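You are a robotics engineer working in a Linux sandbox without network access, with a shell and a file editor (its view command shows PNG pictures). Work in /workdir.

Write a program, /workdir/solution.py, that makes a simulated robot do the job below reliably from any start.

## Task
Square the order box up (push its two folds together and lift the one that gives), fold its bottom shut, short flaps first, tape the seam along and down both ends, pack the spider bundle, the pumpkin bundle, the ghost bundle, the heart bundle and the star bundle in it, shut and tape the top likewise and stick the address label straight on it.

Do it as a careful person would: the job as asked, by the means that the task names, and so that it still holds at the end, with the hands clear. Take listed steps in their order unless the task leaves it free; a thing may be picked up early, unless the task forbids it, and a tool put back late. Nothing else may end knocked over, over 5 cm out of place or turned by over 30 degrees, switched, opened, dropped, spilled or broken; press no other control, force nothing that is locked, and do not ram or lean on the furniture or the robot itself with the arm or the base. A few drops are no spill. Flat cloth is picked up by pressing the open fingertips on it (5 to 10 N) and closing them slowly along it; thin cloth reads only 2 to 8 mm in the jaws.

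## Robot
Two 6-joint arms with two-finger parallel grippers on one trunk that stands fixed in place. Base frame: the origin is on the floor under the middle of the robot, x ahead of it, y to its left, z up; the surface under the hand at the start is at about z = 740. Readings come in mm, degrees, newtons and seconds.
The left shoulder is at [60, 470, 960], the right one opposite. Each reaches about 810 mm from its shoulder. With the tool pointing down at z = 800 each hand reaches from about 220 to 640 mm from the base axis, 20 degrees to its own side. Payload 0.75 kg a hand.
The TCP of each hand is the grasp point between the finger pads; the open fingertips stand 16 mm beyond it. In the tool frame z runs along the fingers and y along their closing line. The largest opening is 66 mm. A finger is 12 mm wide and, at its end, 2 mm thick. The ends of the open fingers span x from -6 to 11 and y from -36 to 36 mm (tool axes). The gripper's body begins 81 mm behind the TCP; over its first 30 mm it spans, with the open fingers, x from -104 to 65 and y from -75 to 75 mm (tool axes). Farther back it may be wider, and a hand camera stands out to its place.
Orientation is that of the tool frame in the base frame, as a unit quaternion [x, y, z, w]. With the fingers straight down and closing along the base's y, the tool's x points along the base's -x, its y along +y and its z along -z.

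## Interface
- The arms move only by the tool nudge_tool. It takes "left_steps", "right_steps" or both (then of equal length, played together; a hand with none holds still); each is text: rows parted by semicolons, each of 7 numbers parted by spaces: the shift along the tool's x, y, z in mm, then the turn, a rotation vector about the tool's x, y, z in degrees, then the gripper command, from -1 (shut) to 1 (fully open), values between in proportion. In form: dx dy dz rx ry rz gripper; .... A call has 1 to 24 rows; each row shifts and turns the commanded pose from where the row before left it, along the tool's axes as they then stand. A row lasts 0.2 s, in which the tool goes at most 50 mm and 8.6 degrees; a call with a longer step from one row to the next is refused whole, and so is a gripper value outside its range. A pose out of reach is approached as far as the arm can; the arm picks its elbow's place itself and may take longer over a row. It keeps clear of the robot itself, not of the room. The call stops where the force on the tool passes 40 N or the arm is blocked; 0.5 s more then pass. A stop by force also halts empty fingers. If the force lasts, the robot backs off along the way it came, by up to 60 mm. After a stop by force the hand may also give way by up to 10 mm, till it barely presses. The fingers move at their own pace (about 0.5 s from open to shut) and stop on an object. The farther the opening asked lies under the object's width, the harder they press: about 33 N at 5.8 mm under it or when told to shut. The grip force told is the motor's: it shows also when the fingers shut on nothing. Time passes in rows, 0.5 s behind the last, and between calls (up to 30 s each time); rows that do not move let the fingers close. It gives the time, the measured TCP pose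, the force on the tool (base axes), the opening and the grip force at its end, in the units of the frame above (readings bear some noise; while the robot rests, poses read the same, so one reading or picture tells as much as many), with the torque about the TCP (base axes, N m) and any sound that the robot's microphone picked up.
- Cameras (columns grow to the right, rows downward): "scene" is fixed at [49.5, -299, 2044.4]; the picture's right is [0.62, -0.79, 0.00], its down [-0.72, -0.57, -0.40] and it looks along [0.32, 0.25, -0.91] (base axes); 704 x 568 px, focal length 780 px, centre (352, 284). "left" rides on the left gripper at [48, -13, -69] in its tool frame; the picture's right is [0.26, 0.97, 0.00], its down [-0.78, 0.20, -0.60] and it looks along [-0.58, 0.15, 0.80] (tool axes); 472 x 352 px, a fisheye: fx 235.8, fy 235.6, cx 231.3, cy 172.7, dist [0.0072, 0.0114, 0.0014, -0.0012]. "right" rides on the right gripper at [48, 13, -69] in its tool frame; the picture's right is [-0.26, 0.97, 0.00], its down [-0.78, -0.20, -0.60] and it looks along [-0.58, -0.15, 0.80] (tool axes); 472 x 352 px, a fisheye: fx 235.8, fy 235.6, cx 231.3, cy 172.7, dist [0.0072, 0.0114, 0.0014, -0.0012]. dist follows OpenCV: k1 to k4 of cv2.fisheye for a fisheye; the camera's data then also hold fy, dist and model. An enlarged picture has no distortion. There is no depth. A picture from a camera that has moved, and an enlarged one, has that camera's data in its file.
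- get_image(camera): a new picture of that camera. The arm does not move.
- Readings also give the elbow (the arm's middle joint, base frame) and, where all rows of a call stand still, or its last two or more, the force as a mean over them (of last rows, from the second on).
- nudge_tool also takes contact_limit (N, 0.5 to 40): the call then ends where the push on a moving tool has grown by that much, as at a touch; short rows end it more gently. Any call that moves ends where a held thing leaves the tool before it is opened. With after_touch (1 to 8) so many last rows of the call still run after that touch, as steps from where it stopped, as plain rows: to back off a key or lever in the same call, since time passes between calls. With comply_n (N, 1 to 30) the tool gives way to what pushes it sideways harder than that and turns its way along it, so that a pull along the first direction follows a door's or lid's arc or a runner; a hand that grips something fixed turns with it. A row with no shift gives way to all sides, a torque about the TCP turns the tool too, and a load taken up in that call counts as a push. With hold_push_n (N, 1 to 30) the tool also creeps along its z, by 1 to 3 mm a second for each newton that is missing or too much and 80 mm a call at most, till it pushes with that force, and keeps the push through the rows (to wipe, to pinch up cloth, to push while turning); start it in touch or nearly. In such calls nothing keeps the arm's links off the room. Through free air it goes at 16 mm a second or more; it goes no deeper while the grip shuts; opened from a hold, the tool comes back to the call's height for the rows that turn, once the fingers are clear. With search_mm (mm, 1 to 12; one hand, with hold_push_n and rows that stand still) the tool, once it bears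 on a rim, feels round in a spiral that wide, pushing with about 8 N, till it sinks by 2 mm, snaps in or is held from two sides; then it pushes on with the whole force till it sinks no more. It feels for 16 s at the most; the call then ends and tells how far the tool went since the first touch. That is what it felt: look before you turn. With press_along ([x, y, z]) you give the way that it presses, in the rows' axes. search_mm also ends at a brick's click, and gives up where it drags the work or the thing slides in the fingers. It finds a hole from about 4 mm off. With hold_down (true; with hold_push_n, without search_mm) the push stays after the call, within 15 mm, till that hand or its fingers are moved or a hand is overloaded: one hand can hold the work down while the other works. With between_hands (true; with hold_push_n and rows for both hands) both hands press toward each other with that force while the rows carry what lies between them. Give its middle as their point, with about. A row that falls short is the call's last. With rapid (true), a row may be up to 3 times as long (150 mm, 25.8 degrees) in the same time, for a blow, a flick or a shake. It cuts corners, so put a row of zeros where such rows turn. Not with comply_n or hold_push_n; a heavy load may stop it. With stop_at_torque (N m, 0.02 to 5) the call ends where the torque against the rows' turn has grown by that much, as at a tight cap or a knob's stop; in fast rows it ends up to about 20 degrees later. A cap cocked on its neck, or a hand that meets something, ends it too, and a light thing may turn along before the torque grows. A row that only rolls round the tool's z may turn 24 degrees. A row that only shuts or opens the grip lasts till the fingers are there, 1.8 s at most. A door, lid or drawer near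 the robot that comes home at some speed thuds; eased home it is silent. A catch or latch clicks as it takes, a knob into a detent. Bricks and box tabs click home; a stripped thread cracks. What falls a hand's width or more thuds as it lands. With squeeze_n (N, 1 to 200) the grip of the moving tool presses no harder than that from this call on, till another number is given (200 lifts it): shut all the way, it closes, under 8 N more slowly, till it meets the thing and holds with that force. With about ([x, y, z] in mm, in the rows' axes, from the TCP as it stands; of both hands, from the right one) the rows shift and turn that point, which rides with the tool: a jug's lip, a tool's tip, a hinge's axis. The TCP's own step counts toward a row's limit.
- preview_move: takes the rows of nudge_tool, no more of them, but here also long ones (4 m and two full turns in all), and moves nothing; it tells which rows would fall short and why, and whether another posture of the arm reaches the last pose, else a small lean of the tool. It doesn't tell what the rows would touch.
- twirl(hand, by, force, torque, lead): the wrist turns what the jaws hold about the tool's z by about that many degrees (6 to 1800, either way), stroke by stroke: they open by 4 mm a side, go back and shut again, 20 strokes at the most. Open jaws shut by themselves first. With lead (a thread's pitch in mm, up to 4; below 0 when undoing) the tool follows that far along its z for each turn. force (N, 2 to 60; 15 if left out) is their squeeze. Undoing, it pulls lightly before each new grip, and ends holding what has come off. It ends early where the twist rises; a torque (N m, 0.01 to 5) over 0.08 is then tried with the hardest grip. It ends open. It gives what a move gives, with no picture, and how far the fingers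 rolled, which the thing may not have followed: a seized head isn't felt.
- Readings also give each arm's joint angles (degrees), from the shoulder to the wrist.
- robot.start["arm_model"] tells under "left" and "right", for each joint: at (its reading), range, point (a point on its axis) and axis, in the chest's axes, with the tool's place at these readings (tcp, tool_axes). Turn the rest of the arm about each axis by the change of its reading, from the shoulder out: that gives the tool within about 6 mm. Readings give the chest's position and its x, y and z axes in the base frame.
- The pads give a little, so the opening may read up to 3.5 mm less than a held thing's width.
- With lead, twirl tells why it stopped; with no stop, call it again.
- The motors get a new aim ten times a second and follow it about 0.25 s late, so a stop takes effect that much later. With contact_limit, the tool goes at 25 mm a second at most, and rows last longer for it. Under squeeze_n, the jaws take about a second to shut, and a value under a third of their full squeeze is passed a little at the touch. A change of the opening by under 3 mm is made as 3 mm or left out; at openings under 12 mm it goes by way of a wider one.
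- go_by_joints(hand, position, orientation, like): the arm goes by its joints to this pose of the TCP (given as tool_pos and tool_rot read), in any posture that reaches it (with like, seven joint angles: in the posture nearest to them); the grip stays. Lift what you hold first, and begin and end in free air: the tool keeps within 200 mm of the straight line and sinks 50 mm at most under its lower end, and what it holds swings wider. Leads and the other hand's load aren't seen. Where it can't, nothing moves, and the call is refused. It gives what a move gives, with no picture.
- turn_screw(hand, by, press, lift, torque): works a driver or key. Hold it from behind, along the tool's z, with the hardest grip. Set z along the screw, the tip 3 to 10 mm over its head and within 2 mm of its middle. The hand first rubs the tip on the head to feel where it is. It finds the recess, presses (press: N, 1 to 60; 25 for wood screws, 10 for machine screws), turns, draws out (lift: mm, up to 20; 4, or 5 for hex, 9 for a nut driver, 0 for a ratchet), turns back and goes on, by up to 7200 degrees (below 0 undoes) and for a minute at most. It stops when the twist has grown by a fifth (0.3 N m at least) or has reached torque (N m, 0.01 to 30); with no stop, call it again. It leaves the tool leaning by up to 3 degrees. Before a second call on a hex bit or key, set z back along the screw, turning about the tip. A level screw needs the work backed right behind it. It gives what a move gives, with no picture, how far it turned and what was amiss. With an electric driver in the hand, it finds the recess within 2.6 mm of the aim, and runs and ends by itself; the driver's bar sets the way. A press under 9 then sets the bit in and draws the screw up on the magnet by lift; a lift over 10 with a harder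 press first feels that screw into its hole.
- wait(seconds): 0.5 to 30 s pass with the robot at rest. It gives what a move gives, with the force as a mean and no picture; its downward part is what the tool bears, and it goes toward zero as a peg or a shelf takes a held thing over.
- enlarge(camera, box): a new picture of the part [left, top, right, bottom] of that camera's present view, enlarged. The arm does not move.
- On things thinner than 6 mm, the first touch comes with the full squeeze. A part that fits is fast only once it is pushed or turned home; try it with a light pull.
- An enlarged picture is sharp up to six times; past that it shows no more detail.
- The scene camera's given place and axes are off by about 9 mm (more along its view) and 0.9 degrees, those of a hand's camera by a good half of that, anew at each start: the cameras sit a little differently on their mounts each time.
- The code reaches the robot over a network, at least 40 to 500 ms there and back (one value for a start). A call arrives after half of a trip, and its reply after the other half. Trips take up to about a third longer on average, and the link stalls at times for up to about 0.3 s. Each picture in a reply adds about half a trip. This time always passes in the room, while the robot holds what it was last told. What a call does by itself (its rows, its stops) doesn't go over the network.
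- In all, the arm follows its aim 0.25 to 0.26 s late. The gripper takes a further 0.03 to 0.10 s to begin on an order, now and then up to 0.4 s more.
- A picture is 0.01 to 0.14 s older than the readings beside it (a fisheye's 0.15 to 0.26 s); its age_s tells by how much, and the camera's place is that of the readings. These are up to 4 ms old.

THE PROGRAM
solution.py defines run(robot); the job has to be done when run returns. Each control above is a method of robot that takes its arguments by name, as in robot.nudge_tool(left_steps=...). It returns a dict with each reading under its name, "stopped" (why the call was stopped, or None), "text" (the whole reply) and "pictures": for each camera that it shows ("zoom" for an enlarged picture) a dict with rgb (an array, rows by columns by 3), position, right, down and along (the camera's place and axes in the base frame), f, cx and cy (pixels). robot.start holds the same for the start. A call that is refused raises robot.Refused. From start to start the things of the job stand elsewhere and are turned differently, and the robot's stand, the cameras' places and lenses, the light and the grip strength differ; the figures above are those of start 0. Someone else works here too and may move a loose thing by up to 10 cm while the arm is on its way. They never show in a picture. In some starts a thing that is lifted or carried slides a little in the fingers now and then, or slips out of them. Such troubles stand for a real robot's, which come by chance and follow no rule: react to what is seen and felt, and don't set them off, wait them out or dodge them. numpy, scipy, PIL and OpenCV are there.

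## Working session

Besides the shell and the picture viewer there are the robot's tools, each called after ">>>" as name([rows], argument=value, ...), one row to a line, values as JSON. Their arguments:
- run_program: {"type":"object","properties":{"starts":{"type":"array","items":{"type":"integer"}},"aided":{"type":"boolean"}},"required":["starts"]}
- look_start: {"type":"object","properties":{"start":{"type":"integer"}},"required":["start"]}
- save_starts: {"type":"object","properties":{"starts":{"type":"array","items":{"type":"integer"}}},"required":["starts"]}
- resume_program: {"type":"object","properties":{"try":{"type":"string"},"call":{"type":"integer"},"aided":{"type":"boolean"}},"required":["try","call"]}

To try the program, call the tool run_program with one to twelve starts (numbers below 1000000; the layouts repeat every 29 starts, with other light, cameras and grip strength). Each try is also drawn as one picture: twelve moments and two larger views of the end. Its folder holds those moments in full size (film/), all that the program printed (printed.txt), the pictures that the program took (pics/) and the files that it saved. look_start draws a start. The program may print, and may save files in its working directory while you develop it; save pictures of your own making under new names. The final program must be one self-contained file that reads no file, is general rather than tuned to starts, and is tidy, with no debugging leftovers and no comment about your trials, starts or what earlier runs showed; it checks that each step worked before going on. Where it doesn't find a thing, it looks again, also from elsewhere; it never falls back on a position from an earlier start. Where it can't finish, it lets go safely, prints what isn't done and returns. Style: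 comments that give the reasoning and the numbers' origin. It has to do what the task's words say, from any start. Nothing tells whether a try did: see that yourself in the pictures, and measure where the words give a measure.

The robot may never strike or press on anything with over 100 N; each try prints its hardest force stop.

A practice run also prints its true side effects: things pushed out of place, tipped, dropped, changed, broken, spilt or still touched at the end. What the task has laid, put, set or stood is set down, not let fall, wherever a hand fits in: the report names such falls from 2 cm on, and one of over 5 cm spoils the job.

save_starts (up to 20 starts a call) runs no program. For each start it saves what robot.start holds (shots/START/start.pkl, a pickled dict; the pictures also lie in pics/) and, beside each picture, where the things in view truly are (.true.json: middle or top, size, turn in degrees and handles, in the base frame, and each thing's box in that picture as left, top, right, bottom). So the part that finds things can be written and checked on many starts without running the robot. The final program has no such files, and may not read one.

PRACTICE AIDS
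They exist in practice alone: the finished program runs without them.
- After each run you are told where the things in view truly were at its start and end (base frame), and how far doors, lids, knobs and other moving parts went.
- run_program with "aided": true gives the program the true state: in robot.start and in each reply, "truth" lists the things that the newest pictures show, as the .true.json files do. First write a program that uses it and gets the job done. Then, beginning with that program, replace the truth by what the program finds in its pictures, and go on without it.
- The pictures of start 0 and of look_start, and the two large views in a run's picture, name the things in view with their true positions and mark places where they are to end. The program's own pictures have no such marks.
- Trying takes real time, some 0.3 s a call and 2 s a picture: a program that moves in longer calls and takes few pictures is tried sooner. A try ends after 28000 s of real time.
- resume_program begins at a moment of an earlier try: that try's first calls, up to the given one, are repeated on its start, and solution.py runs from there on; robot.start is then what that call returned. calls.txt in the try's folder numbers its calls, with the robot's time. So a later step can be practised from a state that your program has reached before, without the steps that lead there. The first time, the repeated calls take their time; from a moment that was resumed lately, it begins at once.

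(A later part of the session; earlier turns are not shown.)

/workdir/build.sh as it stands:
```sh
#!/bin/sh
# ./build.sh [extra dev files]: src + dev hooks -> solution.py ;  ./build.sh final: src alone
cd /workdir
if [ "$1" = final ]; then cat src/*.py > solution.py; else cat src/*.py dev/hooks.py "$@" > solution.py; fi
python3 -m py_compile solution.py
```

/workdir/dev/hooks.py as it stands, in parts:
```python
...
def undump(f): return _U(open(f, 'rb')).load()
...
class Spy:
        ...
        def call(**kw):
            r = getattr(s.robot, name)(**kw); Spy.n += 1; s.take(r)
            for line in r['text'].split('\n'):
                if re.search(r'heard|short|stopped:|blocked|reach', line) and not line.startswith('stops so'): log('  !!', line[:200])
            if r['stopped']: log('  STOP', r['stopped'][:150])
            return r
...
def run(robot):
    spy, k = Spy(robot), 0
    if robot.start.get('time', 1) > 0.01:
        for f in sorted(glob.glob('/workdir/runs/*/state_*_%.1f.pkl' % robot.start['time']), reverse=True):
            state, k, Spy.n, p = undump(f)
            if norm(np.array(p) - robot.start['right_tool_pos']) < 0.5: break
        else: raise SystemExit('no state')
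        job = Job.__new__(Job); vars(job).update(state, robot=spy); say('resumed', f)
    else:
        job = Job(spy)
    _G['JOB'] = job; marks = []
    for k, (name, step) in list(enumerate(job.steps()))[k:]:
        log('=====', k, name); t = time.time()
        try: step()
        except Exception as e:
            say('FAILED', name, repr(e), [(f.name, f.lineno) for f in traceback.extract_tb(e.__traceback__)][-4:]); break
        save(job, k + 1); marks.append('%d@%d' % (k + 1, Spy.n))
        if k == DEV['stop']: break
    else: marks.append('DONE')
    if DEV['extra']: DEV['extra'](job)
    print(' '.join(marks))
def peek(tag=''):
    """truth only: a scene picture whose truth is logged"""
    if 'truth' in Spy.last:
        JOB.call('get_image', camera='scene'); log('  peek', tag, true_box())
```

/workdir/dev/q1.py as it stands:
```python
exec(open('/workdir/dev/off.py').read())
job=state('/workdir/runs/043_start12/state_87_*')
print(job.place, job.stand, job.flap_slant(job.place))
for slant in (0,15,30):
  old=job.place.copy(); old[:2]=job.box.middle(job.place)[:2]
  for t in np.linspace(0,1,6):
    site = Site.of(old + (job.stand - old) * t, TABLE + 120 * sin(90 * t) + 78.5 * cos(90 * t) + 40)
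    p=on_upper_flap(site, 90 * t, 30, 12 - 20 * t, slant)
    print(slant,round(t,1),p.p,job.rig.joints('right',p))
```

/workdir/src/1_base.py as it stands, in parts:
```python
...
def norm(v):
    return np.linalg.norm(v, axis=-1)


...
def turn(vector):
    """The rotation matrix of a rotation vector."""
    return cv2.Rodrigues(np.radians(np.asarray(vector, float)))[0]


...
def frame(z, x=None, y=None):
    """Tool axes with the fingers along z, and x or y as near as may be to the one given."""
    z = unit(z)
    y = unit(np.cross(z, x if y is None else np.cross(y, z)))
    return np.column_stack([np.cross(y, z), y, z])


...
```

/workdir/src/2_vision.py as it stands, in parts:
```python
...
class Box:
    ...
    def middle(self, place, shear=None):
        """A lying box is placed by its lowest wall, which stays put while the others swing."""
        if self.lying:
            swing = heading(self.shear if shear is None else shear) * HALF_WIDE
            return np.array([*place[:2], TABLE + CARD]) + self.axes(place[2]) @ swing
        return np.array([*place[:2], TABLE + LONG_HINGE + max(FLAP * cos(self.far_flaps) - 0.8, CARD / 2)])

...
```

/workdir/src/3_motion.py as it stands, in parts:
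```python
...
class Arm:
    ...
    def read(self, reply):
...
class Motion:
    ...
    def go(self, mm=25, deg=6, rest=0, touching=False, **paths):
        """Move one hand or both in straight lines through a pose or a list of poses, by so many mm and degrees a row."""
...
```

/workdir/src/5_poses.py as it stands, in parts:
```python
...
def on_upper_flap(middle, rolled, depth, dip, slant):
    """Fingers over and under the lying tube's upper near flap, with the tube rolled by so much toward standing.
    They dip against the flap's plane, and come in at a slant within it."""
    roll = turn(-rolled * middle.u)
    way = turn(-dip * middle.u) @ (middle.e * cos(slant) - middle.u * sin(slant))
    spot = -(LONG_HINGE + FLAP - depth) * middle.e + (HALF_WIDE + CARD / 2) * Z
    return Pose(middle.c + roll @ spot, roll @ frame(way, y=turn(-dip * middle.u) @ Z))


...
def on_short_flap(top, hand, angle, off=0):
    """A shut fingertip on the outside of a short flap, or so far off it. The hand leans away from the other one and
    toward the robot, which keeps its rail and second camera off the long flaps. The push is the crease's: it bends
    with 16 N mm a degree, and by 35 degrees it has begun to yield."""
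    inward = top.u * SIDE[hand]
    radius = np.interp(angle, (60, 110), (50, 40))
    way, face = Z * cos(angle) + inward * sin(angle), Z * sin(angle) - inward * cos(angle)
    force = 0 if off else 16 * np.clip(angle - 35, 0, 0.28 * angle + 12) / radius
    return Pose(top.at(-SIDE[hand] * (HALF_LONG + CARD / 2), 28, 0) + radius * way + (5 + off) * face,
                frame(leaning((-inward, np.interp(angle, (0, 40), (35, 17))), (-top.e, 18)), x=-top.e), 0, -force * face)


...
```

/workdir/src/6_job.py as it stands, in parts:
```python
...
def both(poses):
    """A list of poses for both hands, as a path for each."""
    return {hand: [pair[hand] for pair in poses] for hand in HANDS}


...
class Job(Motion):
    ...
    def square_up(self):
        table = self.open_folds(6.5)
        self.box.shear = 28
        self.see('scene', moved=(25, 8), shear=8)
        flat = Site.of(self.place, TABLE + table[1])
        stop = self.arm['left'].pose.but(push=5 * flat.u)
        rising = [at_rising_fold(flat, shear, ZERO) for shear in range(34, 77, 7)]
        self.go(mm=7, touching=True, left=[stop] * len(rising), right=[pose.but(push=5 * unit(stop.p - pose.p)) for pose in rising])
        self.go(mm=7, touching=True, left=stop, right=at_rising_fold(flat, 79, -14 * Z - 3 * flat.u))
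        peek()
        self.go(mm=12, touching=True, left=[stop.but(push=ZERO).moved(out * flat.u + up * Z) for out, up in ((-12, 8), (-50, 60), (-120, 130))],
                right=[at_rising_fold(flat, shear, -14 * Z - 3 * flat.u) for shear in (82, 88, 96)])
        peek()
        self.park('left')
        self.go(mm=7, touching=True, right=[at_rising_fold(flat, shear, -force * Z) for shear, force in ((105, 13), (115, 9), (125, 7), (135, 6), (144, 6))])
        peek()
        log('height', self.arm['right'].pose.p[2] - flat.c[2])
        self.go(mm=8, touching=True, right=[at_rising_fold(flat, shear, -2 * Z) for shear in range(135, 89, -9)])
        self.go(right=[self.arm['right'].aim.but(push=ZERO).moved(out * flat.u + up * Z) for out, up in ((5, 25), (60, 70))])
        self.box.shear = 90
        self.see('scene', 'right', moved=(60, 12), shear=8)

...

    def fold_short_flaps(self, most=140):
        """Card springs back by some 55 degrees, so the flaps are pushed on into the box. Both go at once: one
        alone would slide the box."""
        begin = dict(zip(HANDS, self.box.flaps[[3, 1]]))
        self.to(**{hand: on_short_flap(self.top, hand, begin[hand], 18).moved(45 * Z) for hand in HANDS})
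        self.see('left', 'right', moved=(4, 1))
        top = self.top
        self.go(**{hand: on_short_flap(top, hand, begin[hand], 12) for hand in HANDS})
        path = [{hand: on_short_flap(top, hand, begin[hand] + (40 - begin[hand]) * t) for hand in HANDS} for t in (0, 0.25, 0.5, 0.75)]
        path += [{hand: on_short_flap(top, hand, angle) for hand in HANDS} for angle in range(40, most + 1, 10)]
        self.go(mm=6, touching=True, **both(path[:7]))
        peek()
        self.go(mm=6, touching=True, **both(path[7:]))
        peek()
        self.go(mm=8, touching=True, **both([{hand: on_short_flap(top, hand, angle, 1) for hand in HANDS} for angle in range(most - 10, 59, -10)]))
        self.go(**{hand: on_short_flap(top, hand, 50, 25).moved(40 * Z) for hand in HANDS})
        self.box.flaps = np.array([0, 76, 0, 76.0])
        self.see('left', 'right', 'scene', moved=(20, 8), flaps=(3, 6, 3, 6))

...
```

```bash
cd /workdir && python3 - <<'E'
s=open('src/5_poses.py').read()
s=s.replace("frame(way, y=turn(-dip * middle.u) @ Z))","frame(way, y=turn(-dip * middle.u) @ -Z))")
open('src/5_poses.py','w').write(s)
s=open('src/6_job.py').read()
s=s.replace("((105, 13), (115, 9), (125, 7), (135, 6), (144, 6))","((105, 13), (115, 9), (125, 7), (136, 6))")
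s=s.replace("for shear in range(135, 89, -9)])","for shear in range(128, 87, -8)])")
open('src/6_job.py','w').write(s)
E
python3 dev/q1.py; ./build.sh
```

```text
[ 383.9 -150.3 -101.1] [ 365. -110.  -38.] (0, np.float64(7.775503342791694))
0 0.0 [ 292.6 -140.3  935.2] [ 86.5  23.7 116.  -76.3  84.6  48.6]
0 0.2 [ 315.7 -150.   993. ] [ 79.3   2.1 122.1 -73.5  65.1  26.5]
0 0.4 [ 347.4 -145.8 1029.9] [ 66.2  -6.7 115.2 -52.2  48.4 -11.6]
0 0.6 [ 379.4 -125.4 1042.4] [ 54.6  -0.9  99.2 -20.1  50.1 -55.2]
0 0.8 [ 403.   -91.2 1029.1] [ 49.7  13.8  77.6  -3.6  66.3 -80.5]
0 1.0 [412.3 -49.5 991.5] [ 50.2  34.3  49.5   0.7  87.5 -93.4]
15 0.0 [ 292.6 -140.3  935.2] [ 86.5  17.1 128.9 -89.7  75.   57.1]
15 0.2 [ 315.7 -150.   993. ] [ 75.3  -6.4 133.1 -86.2  48.6  33.7]
15 0.4 [ 347.4 -145.8 1029.9] [ 58.  -13.3 123.  -42.5  27.4 -24.1]
15 0.6 [ 379.4 -125.4 1042.4] [ 45.8  -4.1 104.    5.9  41.1 -80.3]
15 0.8 [ 403.   -91.2 1029.1] [ 42.2  13.2  79.8  15.9  64.6 -95.5]
15 1.0 [412.3 -49.5 991.5] [ 44.1  35.9  48.2  16.4  89.5 -99.7]
30 0.0 [ 292.6 -140.3  935.2] [  83.4   11.8  140.5 -108.7   67.8   68.3]
30 0.2 [ 315.7 -150.   993. ] [  66.8  -12.7  141.9 -111.7   31.4   51.6]
30 0.4 [ 347.4 -145.8 1029.9] [ 46.8 -16.  128.3  19.1  11.5 -89.5]
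30 0.6 [ 379.4 -125.4 1042.4] [  36.6   -3.5  106.7   37.1   42.4 -111.4]
30 0.8 [ 403.   -91.2 1029.1] [  35.3   15.2   80.6   34.6   67.9 -110. ]
30 1.0 [412.3 -49.5 991.5] [  38.6   39.4   46.2   31.4   93.2 -104.8]
```

>>> resume_program(try="043_start12", call=87, aided=true)

```text
start 12: the program ran to its end; ended at 227 s after 43 calls; force stops 1, the hardest at 40 N; side effects: order carton left bottom is still touched; order carton right bottom is still touched; picture: runs/044_start12/film.png
truly, at the start (base frame, mm): order box middle [480.0, -113.0, 742.0], turned -96.0 degrees; spider bundle middle [350.0, 157.0, 769.0], turned 104.0 degrees; order box inside top [440.0, -109.0, 818.0], turned -96.0 degrees; pumpkin bundle middle [450.0, 133.0, 769.0], turned 104.0 degrees; ghost bundle middle [428.0, 224.0, 769.0], turned 104.0 degrees; heart bundle middle [543.0, 155.0, 769.0], turned 104.0 degrees; star bundle middle [520.0, 246.0, 769.0], turned 104.0 degrees; address label middle [610.0, -295.0, 815.0], turned -96.0 degrees; order picking board middle [442.0, 179.0, 747.0], turned 104.0 degrees; order box left bottom flap middle [404.0, -70.0, 748.0], turned to 0.0 degrees (shut 90.0, open 0.0); order box front bottom flap middle [396.0, -105.0, 742.0], turned to 0.0 degrees (shut 90.0, open 0.0); order box left wall middle [483.0, -78.0, 748.0], turned to 2.0 degrees (shut 90.0, open 0.0); order box back bottom flap middle [381.0, -254.0, 751.0], turned to 0.0 degrees (shut 90.0, open 0.0); order box right bottom flap middle [382.0, -289.0, 744.0], turned to -0.0 degrees (shut 90.0, open 0.0); order box back wall middle [465.0, -262.0, 751.0], turned to 178.0 degrees (shut 90.0, open 0.0); order box left top flap middle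 [563.0, -86.0, 748.0], turned to 0.0 degrees (shut 90.0, open 0.0)
truly, at the end (base frame, mm): order box middle [305.0, -146.0, 861.0], turned -41.0 degrees; spider bundle middle [350.0, 157.0, 769.0], turned 104.0 degrees; order box inside top [355.0, -88.0, 901.0], turned -41.0 degrees; ghost bundle middle [428.0, 224.0, 769.0], turned 104.0 degrees; heart bundle middle [543.0, 155.0, 769.0], turned 104.0 degrees; star bundle middle [520.0, 246.0, 769.0], turned 104.0 degrees; address label middle [610.0, -295.0, 815.0], turned -96.0 degrees; order box right bottom flap middle [421.0, -144.0, 875.0], turned to 136.7 degrees (shut 90.0, open 0.0); order box left bottom flap middle [290.0, -32.0, 874.0], turned to 139.1 degrees (shut 90.0, open 0.0); order box right wall middle [441.0, -161.0, 861.0], turned to 89.7 degrees (shut 90.0, open 0.0); order box left wall middle [271.0, -15.0, 861.0], turned to 89.7 degrees (shut 90.0, open 0.0); order box back wall middle [406.0, -30.0, 861.0], turned to 90.3 degrees (shut 90.0, open 0.0); order box right top flap middle [440.0, -161.0, 781.0], turned to 0.0 degrees (shut 90.0, open 0.0); order box left top flap middle [271.0, -16.0, 781.0], turned to -0.0 degrees (shut 90.0, open 0.0); order box back bottom flap middle [406.0, -30.0, 945.0], turned to 0.7 degrees (shut 90.0, open 0.0); order box front bottom flap middle [306.0, -146.0, 945.0], turned to 0.3 degrees (shut 90.0, open 0.0)
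truly, parts that move: order box left bottom flap turns from 90 (shut) to 0 (open) degrees: 0 at the start, -39.6 to 139.2 on the way, 139.1 at the end; order box front bottom flap turns from 90 (shut) to 0 (open) degrees: 0 at the start, 0 to 0.3 on the way, 0.3 at the end; order box left wall turns from 90 (shut) to 0 (open) degrees: 2 at the start, 2 to 135.1 on the way, 89.7 at the end; order box back bottom flap turns from 90 (shut) to 0 (open) degrees: 0 at the start, -3.3 to 7.3 on the way, 0.7 at the end; order box right bottom flap turns from 90 (shut) to 0 (open) degrees: -0 at the start, -0 to 136.7 on the way, 136.7 at the end; order box back wall turns from 90 (shut) to 0 (open) degrees: 178 at the start, 45 to 178 on the way, 90.3 at the end; order box left top flap turns from 90 (shut) to 0 (open) degrees: 0 at the start, 0 to 0 on the way, -0 at the end; order box right wall turns from 90 (shut) to 0 (open) degrees: 2 at the start, 2 to 135.1 on the way, 89.7 at the end
87 resumed /workdir/runs/043_start12/state_87_158.4.pkl
130 FAILED short Stopped('stopped in row 16 (left hand): the force on the tool passed its limit at 40 N (the readings are from after the stop); the commanded pose is now the measured one') [('fold_short_flaps', 1331), ('go', 736), ('play', 1424), ('play', 759)]
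5@104 6@122
```

```bash
cd /workdir && cut -c1-250 runs/044_start12/log.txt | tail -n 45
```

```text
87 resumed /workdir/runs/043_start12/state_87_158.4.pkl
87 ===== 4 stand
89 to/travel r [ 228 -136  921] err [ 0.2 -0.8 -3.8] F [1 0 1] w 54 q [ 96  27 114 -68  91  51]
91   fit r+s ok  279 0.92 s1 [ 383.9 -149.6 -101. ] shear 84 [ 1.  0. -0.  0.] | wall [ 383.9 -149.6  741.8] | true front [ 382. -149.  742.] yaw -101.0 tilt 0 bb=0 bt=0 b=95 fb=0 lb=0 l=85 rb=0 r=85
92 _run_code/stand_up r [ 247 -139  902] err [-0.2 -0.1  0.7] F [-1  0  1] w 54 q [ 94  29 116 -71  88  55]
93 _run_code/stand_up r [ 291 -148  894] err [-0.2  0.1 -0.7] F [1 1 2] w 54 q [ 87  29 118 -77  83  56]
94 stand_up/grip r [ 292 -148  897] err [ 0.9 -0.1  1.9] F [-1 -1  9] w 4 q [ 87  29 118 -77  83  56]
96 _run_code/stand_up r [419 -54 990] err [ 0.7  0.3 -1.5] F [-6 -7 -5] w 2 q [ 49  35  49   0  88 -95]
97   peek  front [ 322. -151.  869.] yaw -38.0 tilt 81 bb=-1 bt=0 b=96 fb=0 lb=0 l=84 rb=0 r=84
98 _run_code/stand_up r [421 -55 959] err [ 2.1 -0.8  7.6] F [2 1 7] w 2 q [ 49  33  58   1  79 -95]
99   peek  front [ 315. -158.  861.] yaw -38.0 tilt 90 bb=7 bt=0 b=96 fb=0 lb=0 l=84 rb=0 r=84
100 stand_up/grip r [418 -55 956] err [-0.2 -0.4  5. ] F [-3 -2  0] w 54 q [ 49  33  58   1  79 -95]
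101 _run_code/stand_up r [ 415  -60 1009] err [ 1.3  0.6 -2.6] F [-1  0 -3] w 54 q [ 49  33  48   1  90 -95]
103   fit s+r ok  225 0.92 s1 [ 369.4 -102.3  -38.1] shear 85 [ 1. -1.  2.  3.] | wall [ 316.8 -158.1  860.7] | true front [ 314. -159.  861.] yaw -38.0 tilt 90 bb=1 bt=0 b=96 fb=0 lb=0 l=84 rb=0 r=84
104 ===== 5 lock
106 to/travel l [ 260  -20 1014] err [-2.8 -1.7 -2. ] F [-1  3  0] w 50 q [ 70  28  56  -7  87 121]
107 to/travel r [ 438 -157 1014] err [-0.3 -0.5 -2.4] F [6 5 1] w 50 q [ 45  26  60 -12  92  -9]
110   fit l+r+s ok  334 0.89 s2 [ 369.7 -101.7  -38.3] shear 85 [ 1. -1.  2.  1.] | wall [ 316.7 -157.3  860.7] | true front [ 314. -159.  861.] yaw -38.0 tilt 90 bb=1 b=96 fb=0 lb=0 l=84 rb=0 rt=0 r=84
111 _run_code/lock_square l [274 -24 988] err [ 1.1  1.2 -2.5] F [-3  5 -1] w 50 q [ 68  34  52  -5  89 119] | r [ 447 -163  992] err [-0.9  0.6  1.2] F [-2 -2  0] w 50 q [ 42  26  63  -7  88 -12]
112 _run_code/lock_square l [279 -30 953] err [-0.3  0.1 -0.6] F [-3  7 -2] w 50 q [ 67  39  50  -3  90 118] | r [ 455 -169  956] err [0.2 0.1 2.7] F [0 2 2] w 50 q [ 39  27  68  -4  83 -14]
113 lock_square/grip l [279 -30 953] err [ 0.   0.  -0.5] F [-2  4  0] w 2 q [ 67  39  49  -3  90 118] | r [ 455 -169  954] err [ 0.2 -0.6  0.2] F [0 0 2] w 2 q [ 39  27  68  -3  83 -14]
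114   peek  front [ 318. -163.  862.] yaw -38.0 tilt 90 bb=1 b=91 fb=0 lb=-3 l=89 rb=3 rt=0 r=89
115 _run_code/lock_square l [256 -12 941] err [ 0.1 -0.1  0.7] F [ 1 -5  2] w 2 q [ 78  15 102 -46  39 160] | r [ 432 -150  942] err [ 0.4 -0.2  1.8] F [1 1 4] w 2 q [ 58  28  79 -42  80  15]
116   peek  front [ 319. -163.  862.] yaw -38.0 tilt 90 bb=1 b=90 fb=0 lb=-40 l=90 rb=40 rt=0 r=90
117 lock_square/grip l [256 -12 941] err [ 0.1 -0.1  0.7] F [ 0  0 -1] w 66 q [ 78  15 102 -46  39 160] | r [ 431 -151  940] err [-0.1 -0.8 -1. ] F [0 1 0] w 66 q [ 58  29  80 -42  80  15]
118 _run_code/lock_square l [ 244   -3 1009] err [ 0.5 -0.4  1.3] F [-2  5 -2] w 66 q [ 75  15  82 -17  65 131] | r [ 420 -140 1004] err [ 0.4  0.6 -3.2] F [ 0  0 -3] w 66 q [ 54  25  66 -24  89   0]
121   fit l+r+s ok  342 0.91 s4 [358.3 -94.3 -38.5] shear 89 [  0.  15.  -1. -17.] | wall [ 309.9 -153.9  860.7] | true front [ 307. -155.  861.] yaw -38.0 tilt 90 bb=1 b=91 fb=0 lb=-17 l=89 rb=17 rt=0 r=89
122 ===== 6 short
123 to/travel l [260  21 990] err [-0.2  0.8  0. ] F [1 0 2] w 0 q [ 80  16  89 -40  66 150]
124 to/travel r [ 472 -150 1006] err [ 1.3 -2.   3.1] F [-6 -3 -2] w 0 q [ 26  28  63  32  85 -25]
126   fit l+r ok  170 0.96 s1 [358.  -95.  -38.4] shear 89 [  0.  16.  -0. -18.] | wall [ 309.3 -154.4  860.7] | true front [ 307. -155.  861.] yaw -38.0 tilt 90 bb=1 b=91 fb=0 lb=-17 lt=-0 l=89 rb=17 rt=0 r=89
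127 _run_code/fold_short_flaps l [264  16 947] err [-0.3  0.8  0.6] F [ 0 -1  2] w 0 q [ 80  19  93 -42  60 155] | r [ 465 -146  957] err [-0.1 -1.1  1. ] F [2 0 2] w 0 q [ 26  29  71  33  78 -30]
128 _run_code/fold_short_flaps l [317 -34 926] err [-2.8 -4.9 -6.5] F [-4  6  4] w 0 q [ 72  42  53 -25  83 127] | r [ 424 -120  926] err [-6.7 -2.5 -7.1] F [7 0 4] w 0 q [ 35  23  84  24  63 -24]
129   peek  front [ 304. -156.  861.] yaw -39.0 tilt 90 bb=1 b=91 fb=0 lb=67 lt=-0 l=89 rb=70 rt=0 r=89
130   STOP stopped in row 16 (left hand): the force on the tool passed its limit at 40 N (the readings are from after the stop); the commanded pose is now the me
130 _run_code/fold_short_flaps l [317 -11 874] err [0. 0. 0.] F [0 2 1] w 0 q [ 71  41  64 -27  76 134] | r [ 432 -119  872] err [0. 0. 0.] F [0 1 2] w 0 q [ 35  27  89  26  54 -28]
130 FAILED short Stopped('stopped in row 16 (left hand): the force on the tool passed its limit at 40 N (the readings are from after the stop); the commanded pose is now the measured one') [('fold_short_flaps', 1331), ('go', 736), ('play', 1424), ('p
```

View /workdir/runs/044_start12/film/11_227s.png

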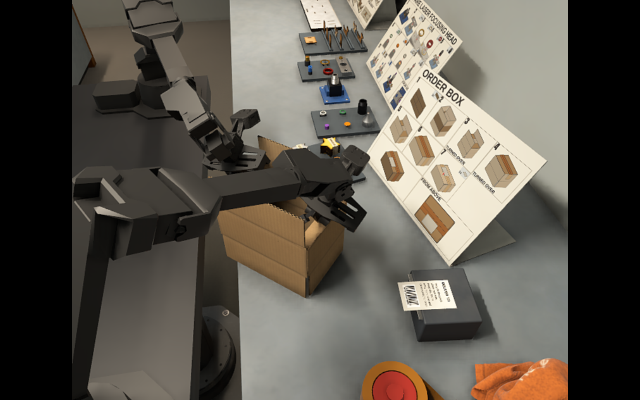

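```bash
cd /workdir && python3 - <<'E'
s=open('src/5_poses.py').read()
s=s.replace("force = 0 if off else 16 * np.clip(angle - 35, 0, 0.28 * angle + 12) / radius","force = 0 if off else np.interp(angle, (30, 60, 130), (0, 4, 9))")
open('src/5_poses.py','w').write(s)
s=open('src/6_job.py').read()
s=s.replace("def fold_short_flaps(self, most=140):","def fold_short_flaps(self, most=130):")
s=s.replace("""        self.go(mm=6, touching=True, **both(path[7:]))
        peek()
""","""        self.go(mm=6, touching=True, **both(path[7:]))
        peek()
        self.call('wait', seconds=20)
""")
open('src/6_job.py','w').write(s)
E
./build.sh
```

```text
(no output)
```

>>> resume_program(try="044_start12", call=122, aided=true)

```text
start 12: the program crashed; ended at 213 s after 0 calls; force stops 0; side effects: none; picture: runs/045_start12/film.png
truly, at the start (base frame, mm): order box middle [480.0, -113.0, 742.0], turned -96.0 degrees; spider bundle middle [350.0, 157.0, 769.0], turned 104.0 degrees; order box inside top [440.0, -109.0, 818.0], turned -96.0 degrees; pumpkin bundle middle [450.0, 133.0, 769.0], turned 104.0 degrees; ghost bundle middle [428.0, 224.0, 769.0], turned 104.0 degrees; heart bundle middle [543.0, 155.0, 769.0], turned 104.0 degrees; star bundle middle [520.0, 246.0, 769.0], turned 104.0 degrees; address label middle [610.0, -295.0, 815.0], turned -96.0 degrees; order picking board middle [442.0, 179.0, 747.0], turned 104.0 degrees; order box left bottom flap middle [404.0, -70.0, 748.0], turned to 0.0 degrees (shut 90.0, open 0.0); order box front bottom flap middle [396.0, -105.0, 742.0], turned to 0.0 degrees (shut 90.0, open 0.0); order box left wall middle [483.0, -78.0, 748.0], turned to 2.0 degrees (shut 90.0, open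 0.0); order box back bottom flap middle [381.0, -254.0, 751.0], turned to 0.0 degrees (shut 90.0, open 0.0); order box right bottom flap middle [382.0, -289.0, 744.0], turned to -0.0 degrees (shut 90.0, open 0.0); order box back wall middle [465.0, -262.0, 751.0], turned to 178.0 degrees (shut 90.0, open 0.0); order box left top flap middle [563.0, -86.0, 748.0], turned to 0.0 degrees (shut 90.0, open 0.0)
truly, at the end (base frame, mm): order box middle [307.0, -156.0, 861.0], turned -38.0 degrees; spider bundle middle [350.0, 157.0, 769.0], turned 104.0 degrees; order box inside top [354.0, -95.0, 901.0], turned -38.0 degrees; pumpkin bundle middle [450.0, 133.0, 769.0], turned 104.0 degrees; ghost bundle middle [428.0, 224.0, 769.0], turned 104.0 degrees; heart bundle middle [543.0, 155.0, 769.0], turned 104.0 degrees; star bundle middle [520.0, 246.0, 769.0], turned 104.0 degrees; address label middle [610.0, -295.0, 815.0], turned -96.0 degrees; order box right bottom flap middle [434.0, -158.0, 940.0], turned to 17.0 degrees (shut 90.0, open 0.0); order box left bottom flap middle [259.0, -20.0, 940.0], turned to -17.1 degrees (shut 90.0, open 0.0); order box back bottom flap middle [403.0, -37.0, 945.0], turned to 0.6 degrees (shut 90.0, open 0.0); order box front bottom flap middle [307.0, -156.0, 945.0], turned to 0.3 degrees (shut 90.0, open 0.0); order box right wall middle [443.0, -165.0, 861.0], turned to 89.1 degrees (shut 90.0, open 0.0); order box left wall middle [267.0, -27.0, 861.0], turned to 89.1 degrees (shut 90.0, open 0.0); order box back wall middle [404.0, -36.0, 861.0], turned to 90.9 degrees (shut 90.0, open 0.0); order box right top flap middle [443.0, -165.0, 782.0], turned to 0.0 degrees (shut 90.0, open 0.0)
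truly, parts that move: order box left bottom flap turns from 90 (shut) to 0 (open) degrees: 0 at the start, -17.1 to 0 on the way, -17.1 at the end; order box front bottom flap turns from 90 (shut) to 0 (open) degrees: 0 at the start, 0 to 0.3 on the way, 0.3 at the end; order box left wall turns from 90 (shut) to 0 (open) degrees: 2 at the start, 2 to 89.1 on the way, 89.1 at the end; order box back bottom flap turns from 90 (shut) to 0 (open) degrees: 0 at the start, -3.3 to 6.7 on the way, 0.6 at the end; order box right bottom flap turns from 90 (shut) to 0 (open) degrees: -0 at the start, -0 to 40.2 on the way, 17 at the end; order box back wall turns from 90 (shut) to 0 (open) degrees: 178 at the start, 89.6 to 178 on the way, 90.9 at the end; order box left top flap turns from 90 (shut) to 0 (open) degrees: 0 at the start, 0 to 0 on the way, 0 at the end; order box right wall turns from 90 (shut) to 0 (open) degrees: 84.7 at the start, 83.8 to 90.4 on the way, 89.1 at the end
no state
```

```bash
cd /workdir && ls runs/044_start12/state* && tail -3 runs/045_start12/calls.txt && python3 - <<'E'
s=open('dev/hooks.py').read()
old=s[s.index("        for f in sorted(glob.glob('/workdir/runs/*/state_*_%.1f.pkl'"):s.index("        job = Job.__new__(Job)")]
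new='''        fs = [f for f in glob.glob('/workdir/runs/*/state_*.pkl') if abs(float(f.split('_')[-1][:-4]) - robot.start['time']) < 6]
        f = min(sorted(fs, reverse=True), key=lambda f: norm(np.array(undump(f)[3]) - robot.start['right_tool_pos']) + abs(float(f.split('_')[-1][:-4]) - robot.start['time']))
        state, k, Spy.n, p = undump(f)
        print('mismatch', np.array(p) - robot.start['right_tool_pos'], robot.start['time'])
'''
s=s.replace(old,new)
open('dev/hooks.py','w').write(s)
E
./build.sh
```

```text
runs/044_start12/state_104_185.5.pkl
runs/044_start12/state_122_213.3.pkl
120 211.2 s get_image
121 211.4 s enlarge
122 213.0 s wait
```

>>> resume_program(try="044_start12", call=122, aided=true)

```text
start 12: the program crashed; ended at 213 s after 0 calls; force stops 0; side effects: none; picture: runs/046_start12/film.png
truly, at the start (base frame, mm): order box middle [480.0, -113.0, 742.0], turned -96.0 degrees; spider bundle middle [350.0, 157.0, 769.0], turned 104.0 degrees; order box inside top [440.0, -109.0, 818.0], turned -96.0 degrees; pumpkin bundle middle [450.0, 133.0, 769.0], turned 104.0 degrees; ghost bundle middle [428.0, 224.0, 769.0], turned 104.0 degrees; heart bundle middle [543.0, 155.0, 769.0], turned 104.0 degrees; star bundle middle [520.0, 246.0, 769.0], turned 104.0 degrees; address label middle [610.0, -295.0, 815.0], turned -96.0 degrees; order picking board middle [442.0, 179.0, 747.0], turned 104.0 degrees; order box left bottom flap middle [404.0, -70.0, 748.0], turned to 0.0 degrees (shut 90.0, open 0.0); order box front bottom flap middle [396.0, -105.0, 742.0], turned to 0.0 degrees (shut 90.0, open 0.0); order box left wall middle [483.0, -78.0, 748.0], turned to 2.0 degrees (shut 90.0, open 0.0);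 order box back bottom flap middle [381.0, -254.0, 751.0], turned to 0.0 degrees (shut 90.0, open 0.0); order box right bottom flap middle [382.0, -289.0, 744.0], turned to -0.0 degrees (shut 90.0, open 0.0); order box back wall middle [465.0, -262.0, 751.0], turned to 178.0 degrees (shut 90.0, open 0.0); order box left top flap middle [563.0, -86.0, 748.0], turned to 0.0 degrees (shut 90.0, open 0.0)
truly, at the end (base frame, mm): order box middle [307.0, -156.0, 861.0], turned -38.0 degrees; spider bundle middle [350.0, 157.0, 769.0], turned 104.0 degrees; order box inside top [354.0, -95.0, 901.0], turned -38.0 degrees; pumpkin bundle middle [450.0, 133.0, 769.0], turned 104.0 degrees; ghost bundle middle [428.0, 224.0, 769.0], turned 104.0 degrees; heart bundle middle [543.0, 155.0, 769.0], turned 104.0 degrees; star bundle middle [520.0, 246.0, 769.0], turned 104.0 degrees; address label middle [610.0, -295.0, 815.0], turned -96.0 degrees; order box right bottom flap middle [434.0, -158.0, 940.0], turned to 17.0 degrees (shut 90.0, open 0.0); order box left bottom flap middle [259.0, -20.0, 940.0], turned to -17.1 degrees (shut 90.0, open 0.0); order box back bottom flap middle [403.0, -37.0, 945.0], turned to 0.6 degrees (shut 90.0, open 0.0); order box front bottom flap middle [307.0, -156.0, 945.0], turned to 0.3 degrees (shut 90.0, open 0.0); order box right wall middle [443.0, -165.0, 861.0], turned to 89.1 degrees (shut 90.0, open 0.0); order box left wall middle [267.0, -27.0, 861.0], turned to 89.1 degrees (shut 90.0, open 0.0); order box back wall middle [404.0, -36.0, 861.0], turned to 90.9 degrees (shut 90.0, open 0.0); order box right top flap middle [443.0, -165.0, 782.0], turned to 0.0 degrees (shut 90.0, open 0.0)
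truly, parts that move: order box left bottom flap turns from 90 (shut) to 0 (open) degrees: 0 at the start, -17.1 to 0 on the way, -17.1 at the end; order box front bottom flap turns from 90 (shut) to 0 (open) degrees: 0 at the start, 0 to 0.3 on the way, 0.3 at the end; order box left wall turns from 90 (shut) to 0 (open) degrees: 2 at the start, 2 to 89.1 on the way, 89.1 at the end; order box back bottom flap turns from 90 (shut) to 0 (open) degrees: 0 at the start, 0 to 0.6 on the way, 0.6 at the end; order box right bottom flap turns from 90 (shut) to 0 (open) degrees: -0 at the start, -0 to 17 on the way, 17 at the end; order box back wall turns from 90 (shut) to 0 (open) degrees: 178 at the start, 90.9 to 178 on the way, 90.9 at the end; order box left top flap turns from 90 (shut) to 0 (open) degrees: 0 at the start, 0 to 0 on the way, 0 at the end; order box right wall turns from 90 (shut) to 0 (open) degrees: 89.1 at the start, 89.1 to 89.1 on the way, 89.1 at the end
Traceback (most recent call last):
  File "solution.py", line 1436, in run
    fs = [f for f in glob.glob('/workdir/runs/*/state_*.pkl') if abs(float(f.split('_')[-1][:-4]) - robot.start['time']) < 6]
                                                                     ~~~~~^^^^^^^^^^^^^^^^^^^^^^^
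ValueError: could not convert string to float: 'down'
```

```bash
cd /workdir && mkdir -p old_runs && mv runs/0[0-3]*_start* old_runs/ 2>/dev/null; ls runs; du -sh old_runs runs; df -h /workdir | tail -1
```

```text
040_start0
040_start12
040_start26
040_start7
040_start9
041_start12
042_start12
043_start12
044_start12
045_start12
046_start12
390M	old_runs
531M	runs
/dev/vda        252G  2.4G   79G   3% /
```

```bash
cd /workdir && mv old_runs/* runs/ && rmdir old_runs && sed -i "s#glob.glob('/workdir/runs/\*/state_\*.pkl')#glob.glob('/workdir/runs/*/state_[0-9]*_*.[0-9].pkl')#" dev/hooks.py && ./build.sh && ls runs/*/state_[0-9]*_*.[0-9].pkl
```

```text
runs/040_start0/state_28_66.9.pkl
runs/040_start12/state_28_60.0.pkl
runs/040_start26/state_28_66.6.pkl
runs/040_start7/state_29_69.3.pkl
runs/040_start9/state_30_65.9.pkl
runs/041_start12/state_30_71.6.pkl
runs/041_start12/state_55_106.1.pkl
runs/043_start12/state_87_158.4.pkl
runs/044_start12/state_104_185.5.pkl
runs/044_start12/state_122_213.3.pkl
```

>>> resume_program(try="044_start12", call=122, aided=true)

```text
start 12: the program ran to its end; ended at 295 s after 44 calls; force stops 0; side effects: none; picture: runs/047_start12/film.png
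truly, at the start (base frame, mm): order box middle [480.0, -113.0, 742.0], turned -96.0 degrees; spider bundle middle [350.0, 157.0, 769.0], turned 104.0 degrees; order box inside top [440.0, -109.0, 818.0], turned -96.0 degrees; pumpkin bundle middle [450.0, 133.0, 769.0], turned 104.0 degrees; ghost bundle middle [428.0, 224.0, 769.0], turned 104.0 degrees; heart bundle middle [543.0, 155.0, 769.0], turned 104.0 degrees; star bundle middle [520.0, 246.0, 769.0], turned 104.0 degrees; address label middle [610.0, -295.0, 815.0], turned -96.0 degrees; order picking board middle [442.0, 179.0, 747.0], turned 104.0 degrees; order box left bottom flap middle [404.0, -70.0, 748.0], turned to 0.0 degrees (shut 90.0, open 0.0); order box front bottom flap middle [396.0, -105.0, 742.0], turned to 0.0 degrees (shut 90.0, open 0.0); order box left wall middle [483.0, -78.0, 748.0], turned to 2.0 degrees (shut 90.0, open 0.0); order box back bottom flap middle [381.0, -254.0, 751.0], turned to 0.0 degrees (shut 90.0, open 0.0); order box right bottom flap middle [382.0, -289.0, 744.0], turned to -0.0 degrees (shut 90.0, open 0.0); order box back wall middle [465.0, -262.0, 751.0], turned to 178.0 degrees (shut 90.0, open 0.0); order box left top flap middle [563.0, -86.0, 748.0], turned to 0.0 degrees (shut 90.0, open 0.0)
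truly, at the end (base frame, mm): order box middle [311.0, -157.0, 861.0], turned -46.0 degrees; spider bundle middle [350.0, 157.0, 769.0], turned 104.0 degrees; pumpkin bundle middle [450.0, 133.0, 769.0], turned 104.0 degrees; ghost bundle middle [428.0, 224.0, 769.0], turned 104.0 degrees; heart bundle middle [543.0, 155.0, 769.0], turned 104.0 degrees; star bundle middle [520.0, 246.0, 769.0], turned 104.0 degrees; address label middle [610.0, -295.0, 815.0], turned -96.0 degrees; order box front bottom flap middle [331.0, -138.0, 934.0], turned to 46.2 degrees (shut 90.0, open 0.0); order box back bottom flap middle [401.0, -66.0, 935.0], turned to 42.2 degrees (shut 90.0, open 0.0); order box left bottom flap middle [315.0, -49.0, 905.0], turned to 87.6 degrees (shut 90.0, open 0.0); order box right bottom flap middle [415.0, -156.0, 905.0], turned to 87.8 degrees (shut 90.0, open 0.0); order box left wall middle [288.0, -22.0, 861.0], turned to 91.3 degrees (shut 90.0, open 0.0); order box back wall middle [419.0, -48.0, 861.0], turned to 88.7 degrees (shut 90.0, open 0.0); order box right wall middle [443.0, -183.0, 861.0], turned to 91.3 degrees (shut 90.0, open 0.0); order box left top flap middle [288.0, -22.0, 782.0], turned to -0.0 degrees (shut 90.0, open 0.0); order box front top flap middle [311.0, -156.0, 778.0], turned to 1.2 degrees (shut 90.0, open 0.0)
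truly, parts that move: order box left bottom flap turns from 90 (shut) to 0 (open) degrees: 0 at the start, -17.1 to 139.7 on the way, 87.6 at the end; order box front bottom flap turns from 90 (shut) to 0 (open) degrees: 0 at the start, 0 to 90.3 on the way, 46.2 at the end; order box left wall turns from 90 (shut) to 0 (open) degrees: 2 at the start, 2 to 92.4 on the way, 91.3 at the end; order box back bottom flap turns from 90 (shut) to 0 (open) degrees: 0 at the start, 0 to 84.6 on the way, 42.2 at the end; order box right bottom flap turns from 90 (shut) to 0 (open) degrees: -0 at the start, -0 to 138.2 on the way, 87.8 at the end; order box back wall turns from 90 (shut) to 0 (open) degrees: 178 at the start, 87.6 to 178 on the way, 88.7 at the end; order box left top flap turns from 90 (shut) to 0 (open) degrees: 0 at the start, 0 to 0 on the way, -0 at the end; order box right wall turns from 90 (shut) to 0 (open) degrees: 89.1 at the start, 87.4 to 92.4 on the way, 91.3 at the end
mismatch [ 0.1  0.7 -0.2] 213.0
122 resumed /workdir/runs/044_start12/state_122_213.3.pkl
7@138 8@166 DONE
```

```bash
cd /workdir && cut -c1-230 runs/047_start12/log.txt | tail -n 42
```

```text
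122 resumed /workdir/runs/044_start12/state_122_213.3.pkl
122 ===== 6 short
123 to/travel l [261  21 989] err [ 0.6  1.2 -0.5] F [1 0 2] w 0 q [ 80  15  90 -40  66 150]
124 to/travel r [ 472 -149 1006] err [ 1.5 -1.8  3.2] F [-5 -3 -1] w 0 q [ 25  28  63  32  85 -25]
126   fit l+r ok  168 0.97 s2 [357.9 -95.6 -38.4] shear 89 [  0.  16.  -0. -18.] | wall [ 309.5 -155.2  860.7] | true front [ 307. -156.  861.] yaw -38.0 tilt 90 bb=1 b=91 fb=0 lb=-17 lt=-0 l=89 rb=17 rt=0 r=89
127 _run_code/fold_short_flaps l [263  15 947] err [-0.8  0.   0.5] F [0 0 2] w 0 q [ 80  19  93 -42  61 155] | r [ 465 -146  957] err [ 0.1 -1.1  1.1] F [2 1 2] w 0 q [ 26  29  71  33  78 -29]
128 _run_code/fold_short_flaps l [316 -33 931] err [-4.  -3.6 -1.5] F [-4  7  3] w 0 q [ 72  42  52 -25  84 127] | r [ 431 -122  930] err [-0.1 -4.1 -3.1] F [7 0 4] w 0 q [ 35  23  84  23  63 -24]
129   peek  front [ 305. -157.  861.] yaw -38.0 tilt 90 bb=1 bt=0 b=91 fb=0 ft=1 lb=60 lt=-0 l=89 rb=63 rt=0 r=89
130 _run_code/fold_short_flaps l [312 -21 875] err [-2.6  4.4 -6.8] F [  9 -12   7] w 0 q [ 72  42  62 -26  76 132] | r [ 436 -126  875] err [-0.3 -4.  -6.8] F [-4  4  5] w 0 q [ 34  27  88  25  55 -29]
131   peek  front [ 305. -156.  862.] yaw -39.0 tilt 90 bb=1 bt=1 b=91 fb=0 lb=140 lt=-0 l=89 rb=138 rt=0 r=89
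133 _run_code/fold_short_flaps l [320 -30 927] err [ 0.9 -1.1 -7.1] F [ 0 -3 -2] w 0 q [ 71  42  52 -25  84 127] | r [ 430 -118  930] err [-1.6  0.2 -4. ] F [ 0  0 -3] w 0 q [ 35  23  83  24  63 -24]
134 _run_code/fold_short_flaps l [303 -17 992] err [ 0.8 -1.  -6.6] F [-1 -1 -2] w 0 q [ 73  37  49 -25  92 125] | r [ 447 -130  994] err [-0.5  0.9 -4.6] F [ 1  0 -2] w 0 q [ 33  22  72  22  75 -21]
137   fit l+r+s ok  189 0.91 s3 [355.4 -96.  -39.1] shear 89 [ 0. 76. -0. 77.] | wall [ 306.5 -155.1  860.7] | true front [ 304. -155.  861.] yaw -39.0 tilt 90 bb=1 b=91 fb=0 lb=84 lt=-0 l=89 rb=84 rt=0 r=89
138 ===== 7 long
140 to/travel l [ 328   -3 1042] err [-1.8 -1.2  2.6] F [ 3 -2 -1] w 0 q [ 42  16 105  98  57 -32]
141 to/travel r [357 -93 992] err [0.1 0.9 3.6] F [-5 -5 -2] w 33 q [52 24 67  0 88  0]
144   fit l+r+s ok  284 0.84 s5 [355.7 -95.7 -39.2] shear 89 [ 0. 81.  0. 77.] | wall [ 306.6 -154.7  860.7] | true front [ 304. -155.  861.] yaw -39.0 tilt 90 bb=1 bt=1 b=91 fb=0 ft=0 lb=84 l=89 rb=84 r=89
145 _run_code/fold_long_flaps r [356 -93 964] err [-1.4  0.4  0.7] F [1 1 2] w 33 q [52 24 71  0 84 -1]
146 fold_long_flaps/settle r [357 -94 963] err [-0.2 -0.3 -0.9] F [0 0 2] w 33 q [52 24 71  1 84 -1]
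147 _run_code/fold_long_flaps r [358 -94 901] err [-0.1 -0.3  0.7] F [0 1 2] w 33 q [52 27 79  1 73 -1]
148 fold_long_flaps/grip r [357 -94 900] err [-0.4 -0.1 -0.2] F [1 2 6] w 59 q [52 27 79  1 73 -1]
149 _run_code/fold_long_flaps r [358 -92 886] err [ 0.   1.2 -0.3] F [1 0 2] w 66 q [52 28 80  1 71 -1]
150   peek  front [ 304. -154.  878.] yaw -38.0 tilt 90 bb=1 bt=1 b=91 fb=0 ft=-0 lb=113 l=89 rb=102 r=89
151 _run_code/fold_long_flaps l [ 329   -2 1007] err [-0.9 -0.4  7.7] F [-1  3  4] w 0 q [ 42  20 108 103  59 -40]
152 _run_code/fold_long_flaps l [297 -40 967] err [-1.   1.  -1.2] F [-7  9  9] w 0 q [ 49  23 107 105  49 -40]
153   peek  front [ 312. -164.  864.] yaw -40.0 tilt 91 bb=44 bt=1 b=92 fb=0 ft=-0 lb=105 l=88 rb=101 r=88
154 _run_code/fold_long_flaps r [361 -98 886] err [ 3.3 -5.  -7.6] F [ 1 -3 -6] w 33 q [51 28 80  1 72 -1]
155 _run_code/fold_long_flaps r [ 351 -103 1000] err [ 2.   0.1 -3. ] F [ 0  0 -3] w 33 q [52 21 69  1 89  0]
156 to/travel r [ 334 -151 1029] err [-2.  -0.   4.3] F [ 4  2 -1] w 0 q [ 27  -7 139 113  53 -48]
157 _run_code/fold_long_flaps r [ 336 -151  999] err [-0.1  0.1 -0.8] F [1 1 2] w 0 q [ 27  -2 140 117  55 -54]
158 _run_code/fold_long_flaps r [ 362 -124  981] err [ 1.6 -1.7  1. ] F [-3  0 15] w 0 q [ 30   6 134 121  54 -59]
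159   peek  front [ 326. -168.  861.] yaw -36.0 tilt 90 bb=41 b=91 fb=30 lb=86 lt=-0 l=89 rb=87 r=89
160 _run_code/fold_long_flaps l [285 -39 908] err [-0.5 -1.6  0. ] F [-2 -3  6] w 0 q [56 24 97 53 37 10] | r [ 379 -114  910] err [1.  0.6 1.4] F [-2  3  7] w 0 q [ 37  10 118  65  30  -2]
161   peek  front [ 315. -157.  861.] yaw -45.0 tilt 90 bb=85 b=88 fb=90 lb=90 lt=-0 l=92 rb=90 r=92
162 _run_code/fold_long_flaps l [286 -48 985] err [ 0.8 -1.  -3.8] F [ 0  0 -2] w 0 q [55 18 93 54 42 13] | r [ 381 -107  985] err [ 0.7 -1.2 -4.1] F [ 1  1 -2] w 0 q [ 36   3 114  60  35   6]
165   fit l+r+s ok  149 0.94 s11 [ 367.6 -101.5  -46.4] shear 92 [45. 88. 43. 88.] | wall [ 313.6 -156.   860.7] | true front [ 311. -157.  861.] yaw -46.0 tilt 90 bb=42 b=89 fb=46 ft=1 lb=88 lt=-0 l=91 rb=88 r=91
```

```bash
cd /workdir && cat dev/gun.py dev/t9.py dev/t10.py dev/t11.py | cut -c1-260
```

```text
def gun(b,tag=''):
    t=b.truth.get('red tape gun')
    if t:
        c,h=np.array(t['centre']),np.array(t['handles'][0])
        print('   gun',tag,t['centre'],t['handles'],'yaw',t['yaw'],'tilt',t['tilt'],t['foot_top_z'],'in tool: c-h',b.R.R.T@(c-h),'h',b.R.R.T@(h-b.R.p))
    for n,x in b.truth.items():
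        if 'tape' in n and n!='red tape gun': print('   ',x)
    return t
def gunpose(roller,t,al,tau=47.5,F=NOF):
    a=math.radians(al); gx=-Z*math.cos(a)-t*math.sin(a); gy=-t*math.cos(a)+Z*math.sin(a); gz=np.cross(gx,gy)
    T=math.radians(tau); tz=math.sin(T)*gx-math.cos(T)*gz
    R=frame(tz,y=-gy)
    return roller-235*gx+33.5*gy-R@np.array([0,-6,-28.]), R, None, F
def main(robot):
    b=Bot(robot); b.resume('032_start2',158)
    c,u,e=top(b)
    RL=frame(tilted(u,42),x=-Z)
    b.move(left=(b.L.aim[0]+60*Z,b.L.aim[1]@rot(Z,25)),right=(b.R.aim[0]+80*Z-40*e,b.R.aim[1]))
    gx=heading(10); h=np.array([349,-506,769.])+32*gx; R=frame(-Z,x=gx)
    b.swing(right=([330,-420,1080],DOWN,0.6))
    b.swing(left=tip(c-20*u+110*Z,RL,1),right=(h+150*Z,R,0.6)); b.settle('left')
    c,u,e=top(b)
    b.move(left=tip(c-20*u+8*Z,RL),step=8,free=False); b.move(left=tip(c-20*u+8*Z,RL,F=-20*Z),free=False); b.show('hold','left'); c,u,e=top(b)
    b.move(right=(h-8*Z,R),step=15); b.settle('right')
    b.move(right=(h-8*Z,R,-1),hold=4,free=False)
    b.move(right=(h+100*Z,R),step=8,hold=3,free=False); b.move(right=(h+330*Z,R),step=20)
    POINT['right']=np.array([159,27,145.])
    P=lambda uu,z: c+uu*u+(5.3+z)*Z
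    b.swing(right=gunpose(P(170,40),-u,8)); b.settle('right'); b.show('ready','right'); look(b); gun(b)
    off=P(170,40)-roller(b); print('off',off)
    b.move(right=gunpose(P(145,-55)+off,-u,8),step=15); b.settle('right'); look(b); print(roller(b)-P(145,-55)); b.pic('left')
    print('STATE',b.n,repr(off))
    def at(uu,z,F):
        b.move(right=gunpose(P(uu,z)+off,-u,8,F=F),step=6,free=False); b.show('%d %d'%(uu,z),'right'); look(b); r=roller(b)-P(0,0); print('    roller',r@u,r@e,r[2]); tapes(b)
    at(125.5,-55,-8*u); at(125.5,-10,-8*u); at(122,8.5,-6*u-6*Z); at(100,12,-10*Z); b.pic('left'); at(50,12,-10*Z); b.pic('left'); b.pic('scene',[300,100,600,400])
def main(robot):
    b=Bot(robot); b.resume('036_start2',201)
    T=Taper(b,[ -8.8+2, -17.3+2,  -5.9]); c,u,e=T.c,T.u,T.e
    RL=b.L.aim[1]
    b.move(left=tip(c-20*u+8*Z,RL),free=False); b.move(left=tip(c-20*u+40*Z,RL),free=False); b.move(left=tip(c-260*u+40*Z,RL),free=False)
    T.at(50,12,(0,-5)); print('STATE',b.n)
    for uu in (20,-10,-40,-70,-100): T.at(uu,12,(0,-5))
    b.pic('left'); print('STATE',b.n)
    T.at(-115,13,(0,-2),al=25); T.at(-128,8,al=28); T.at(-128,-10,al=28); T.at(-126,-30,al=28); T.at(-124,-55,al=28); b.pic('left')
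    T.at(-150,-55,al=28); T.at(-180,-45,al=28); b.pic('left'); T.at(-180,0,al=20);T.at(-180,40,al=20); b.pic('left')
    p,R=b.R.aim
    b.move(right=(p+30*Z+[160,-450,0],R),step=25); look(b); b.pic('scene',[300,200,560,450]); b.pic('left')
def main(robot):
    b=Bot(robot); b.resume('036_start2',217)
    p,R=b.R.aim
    b.move(right=(p+30*Z,R),step=10); look(b); b.pic('left')
    b.move(right=(p+70*Z,R),step=10); look(b); b.pic('left')
    b.move(right=(p+70*Z+[60,-350,0],R),step=25); look(b); b.pic('scene',[300,200,560,450])
```

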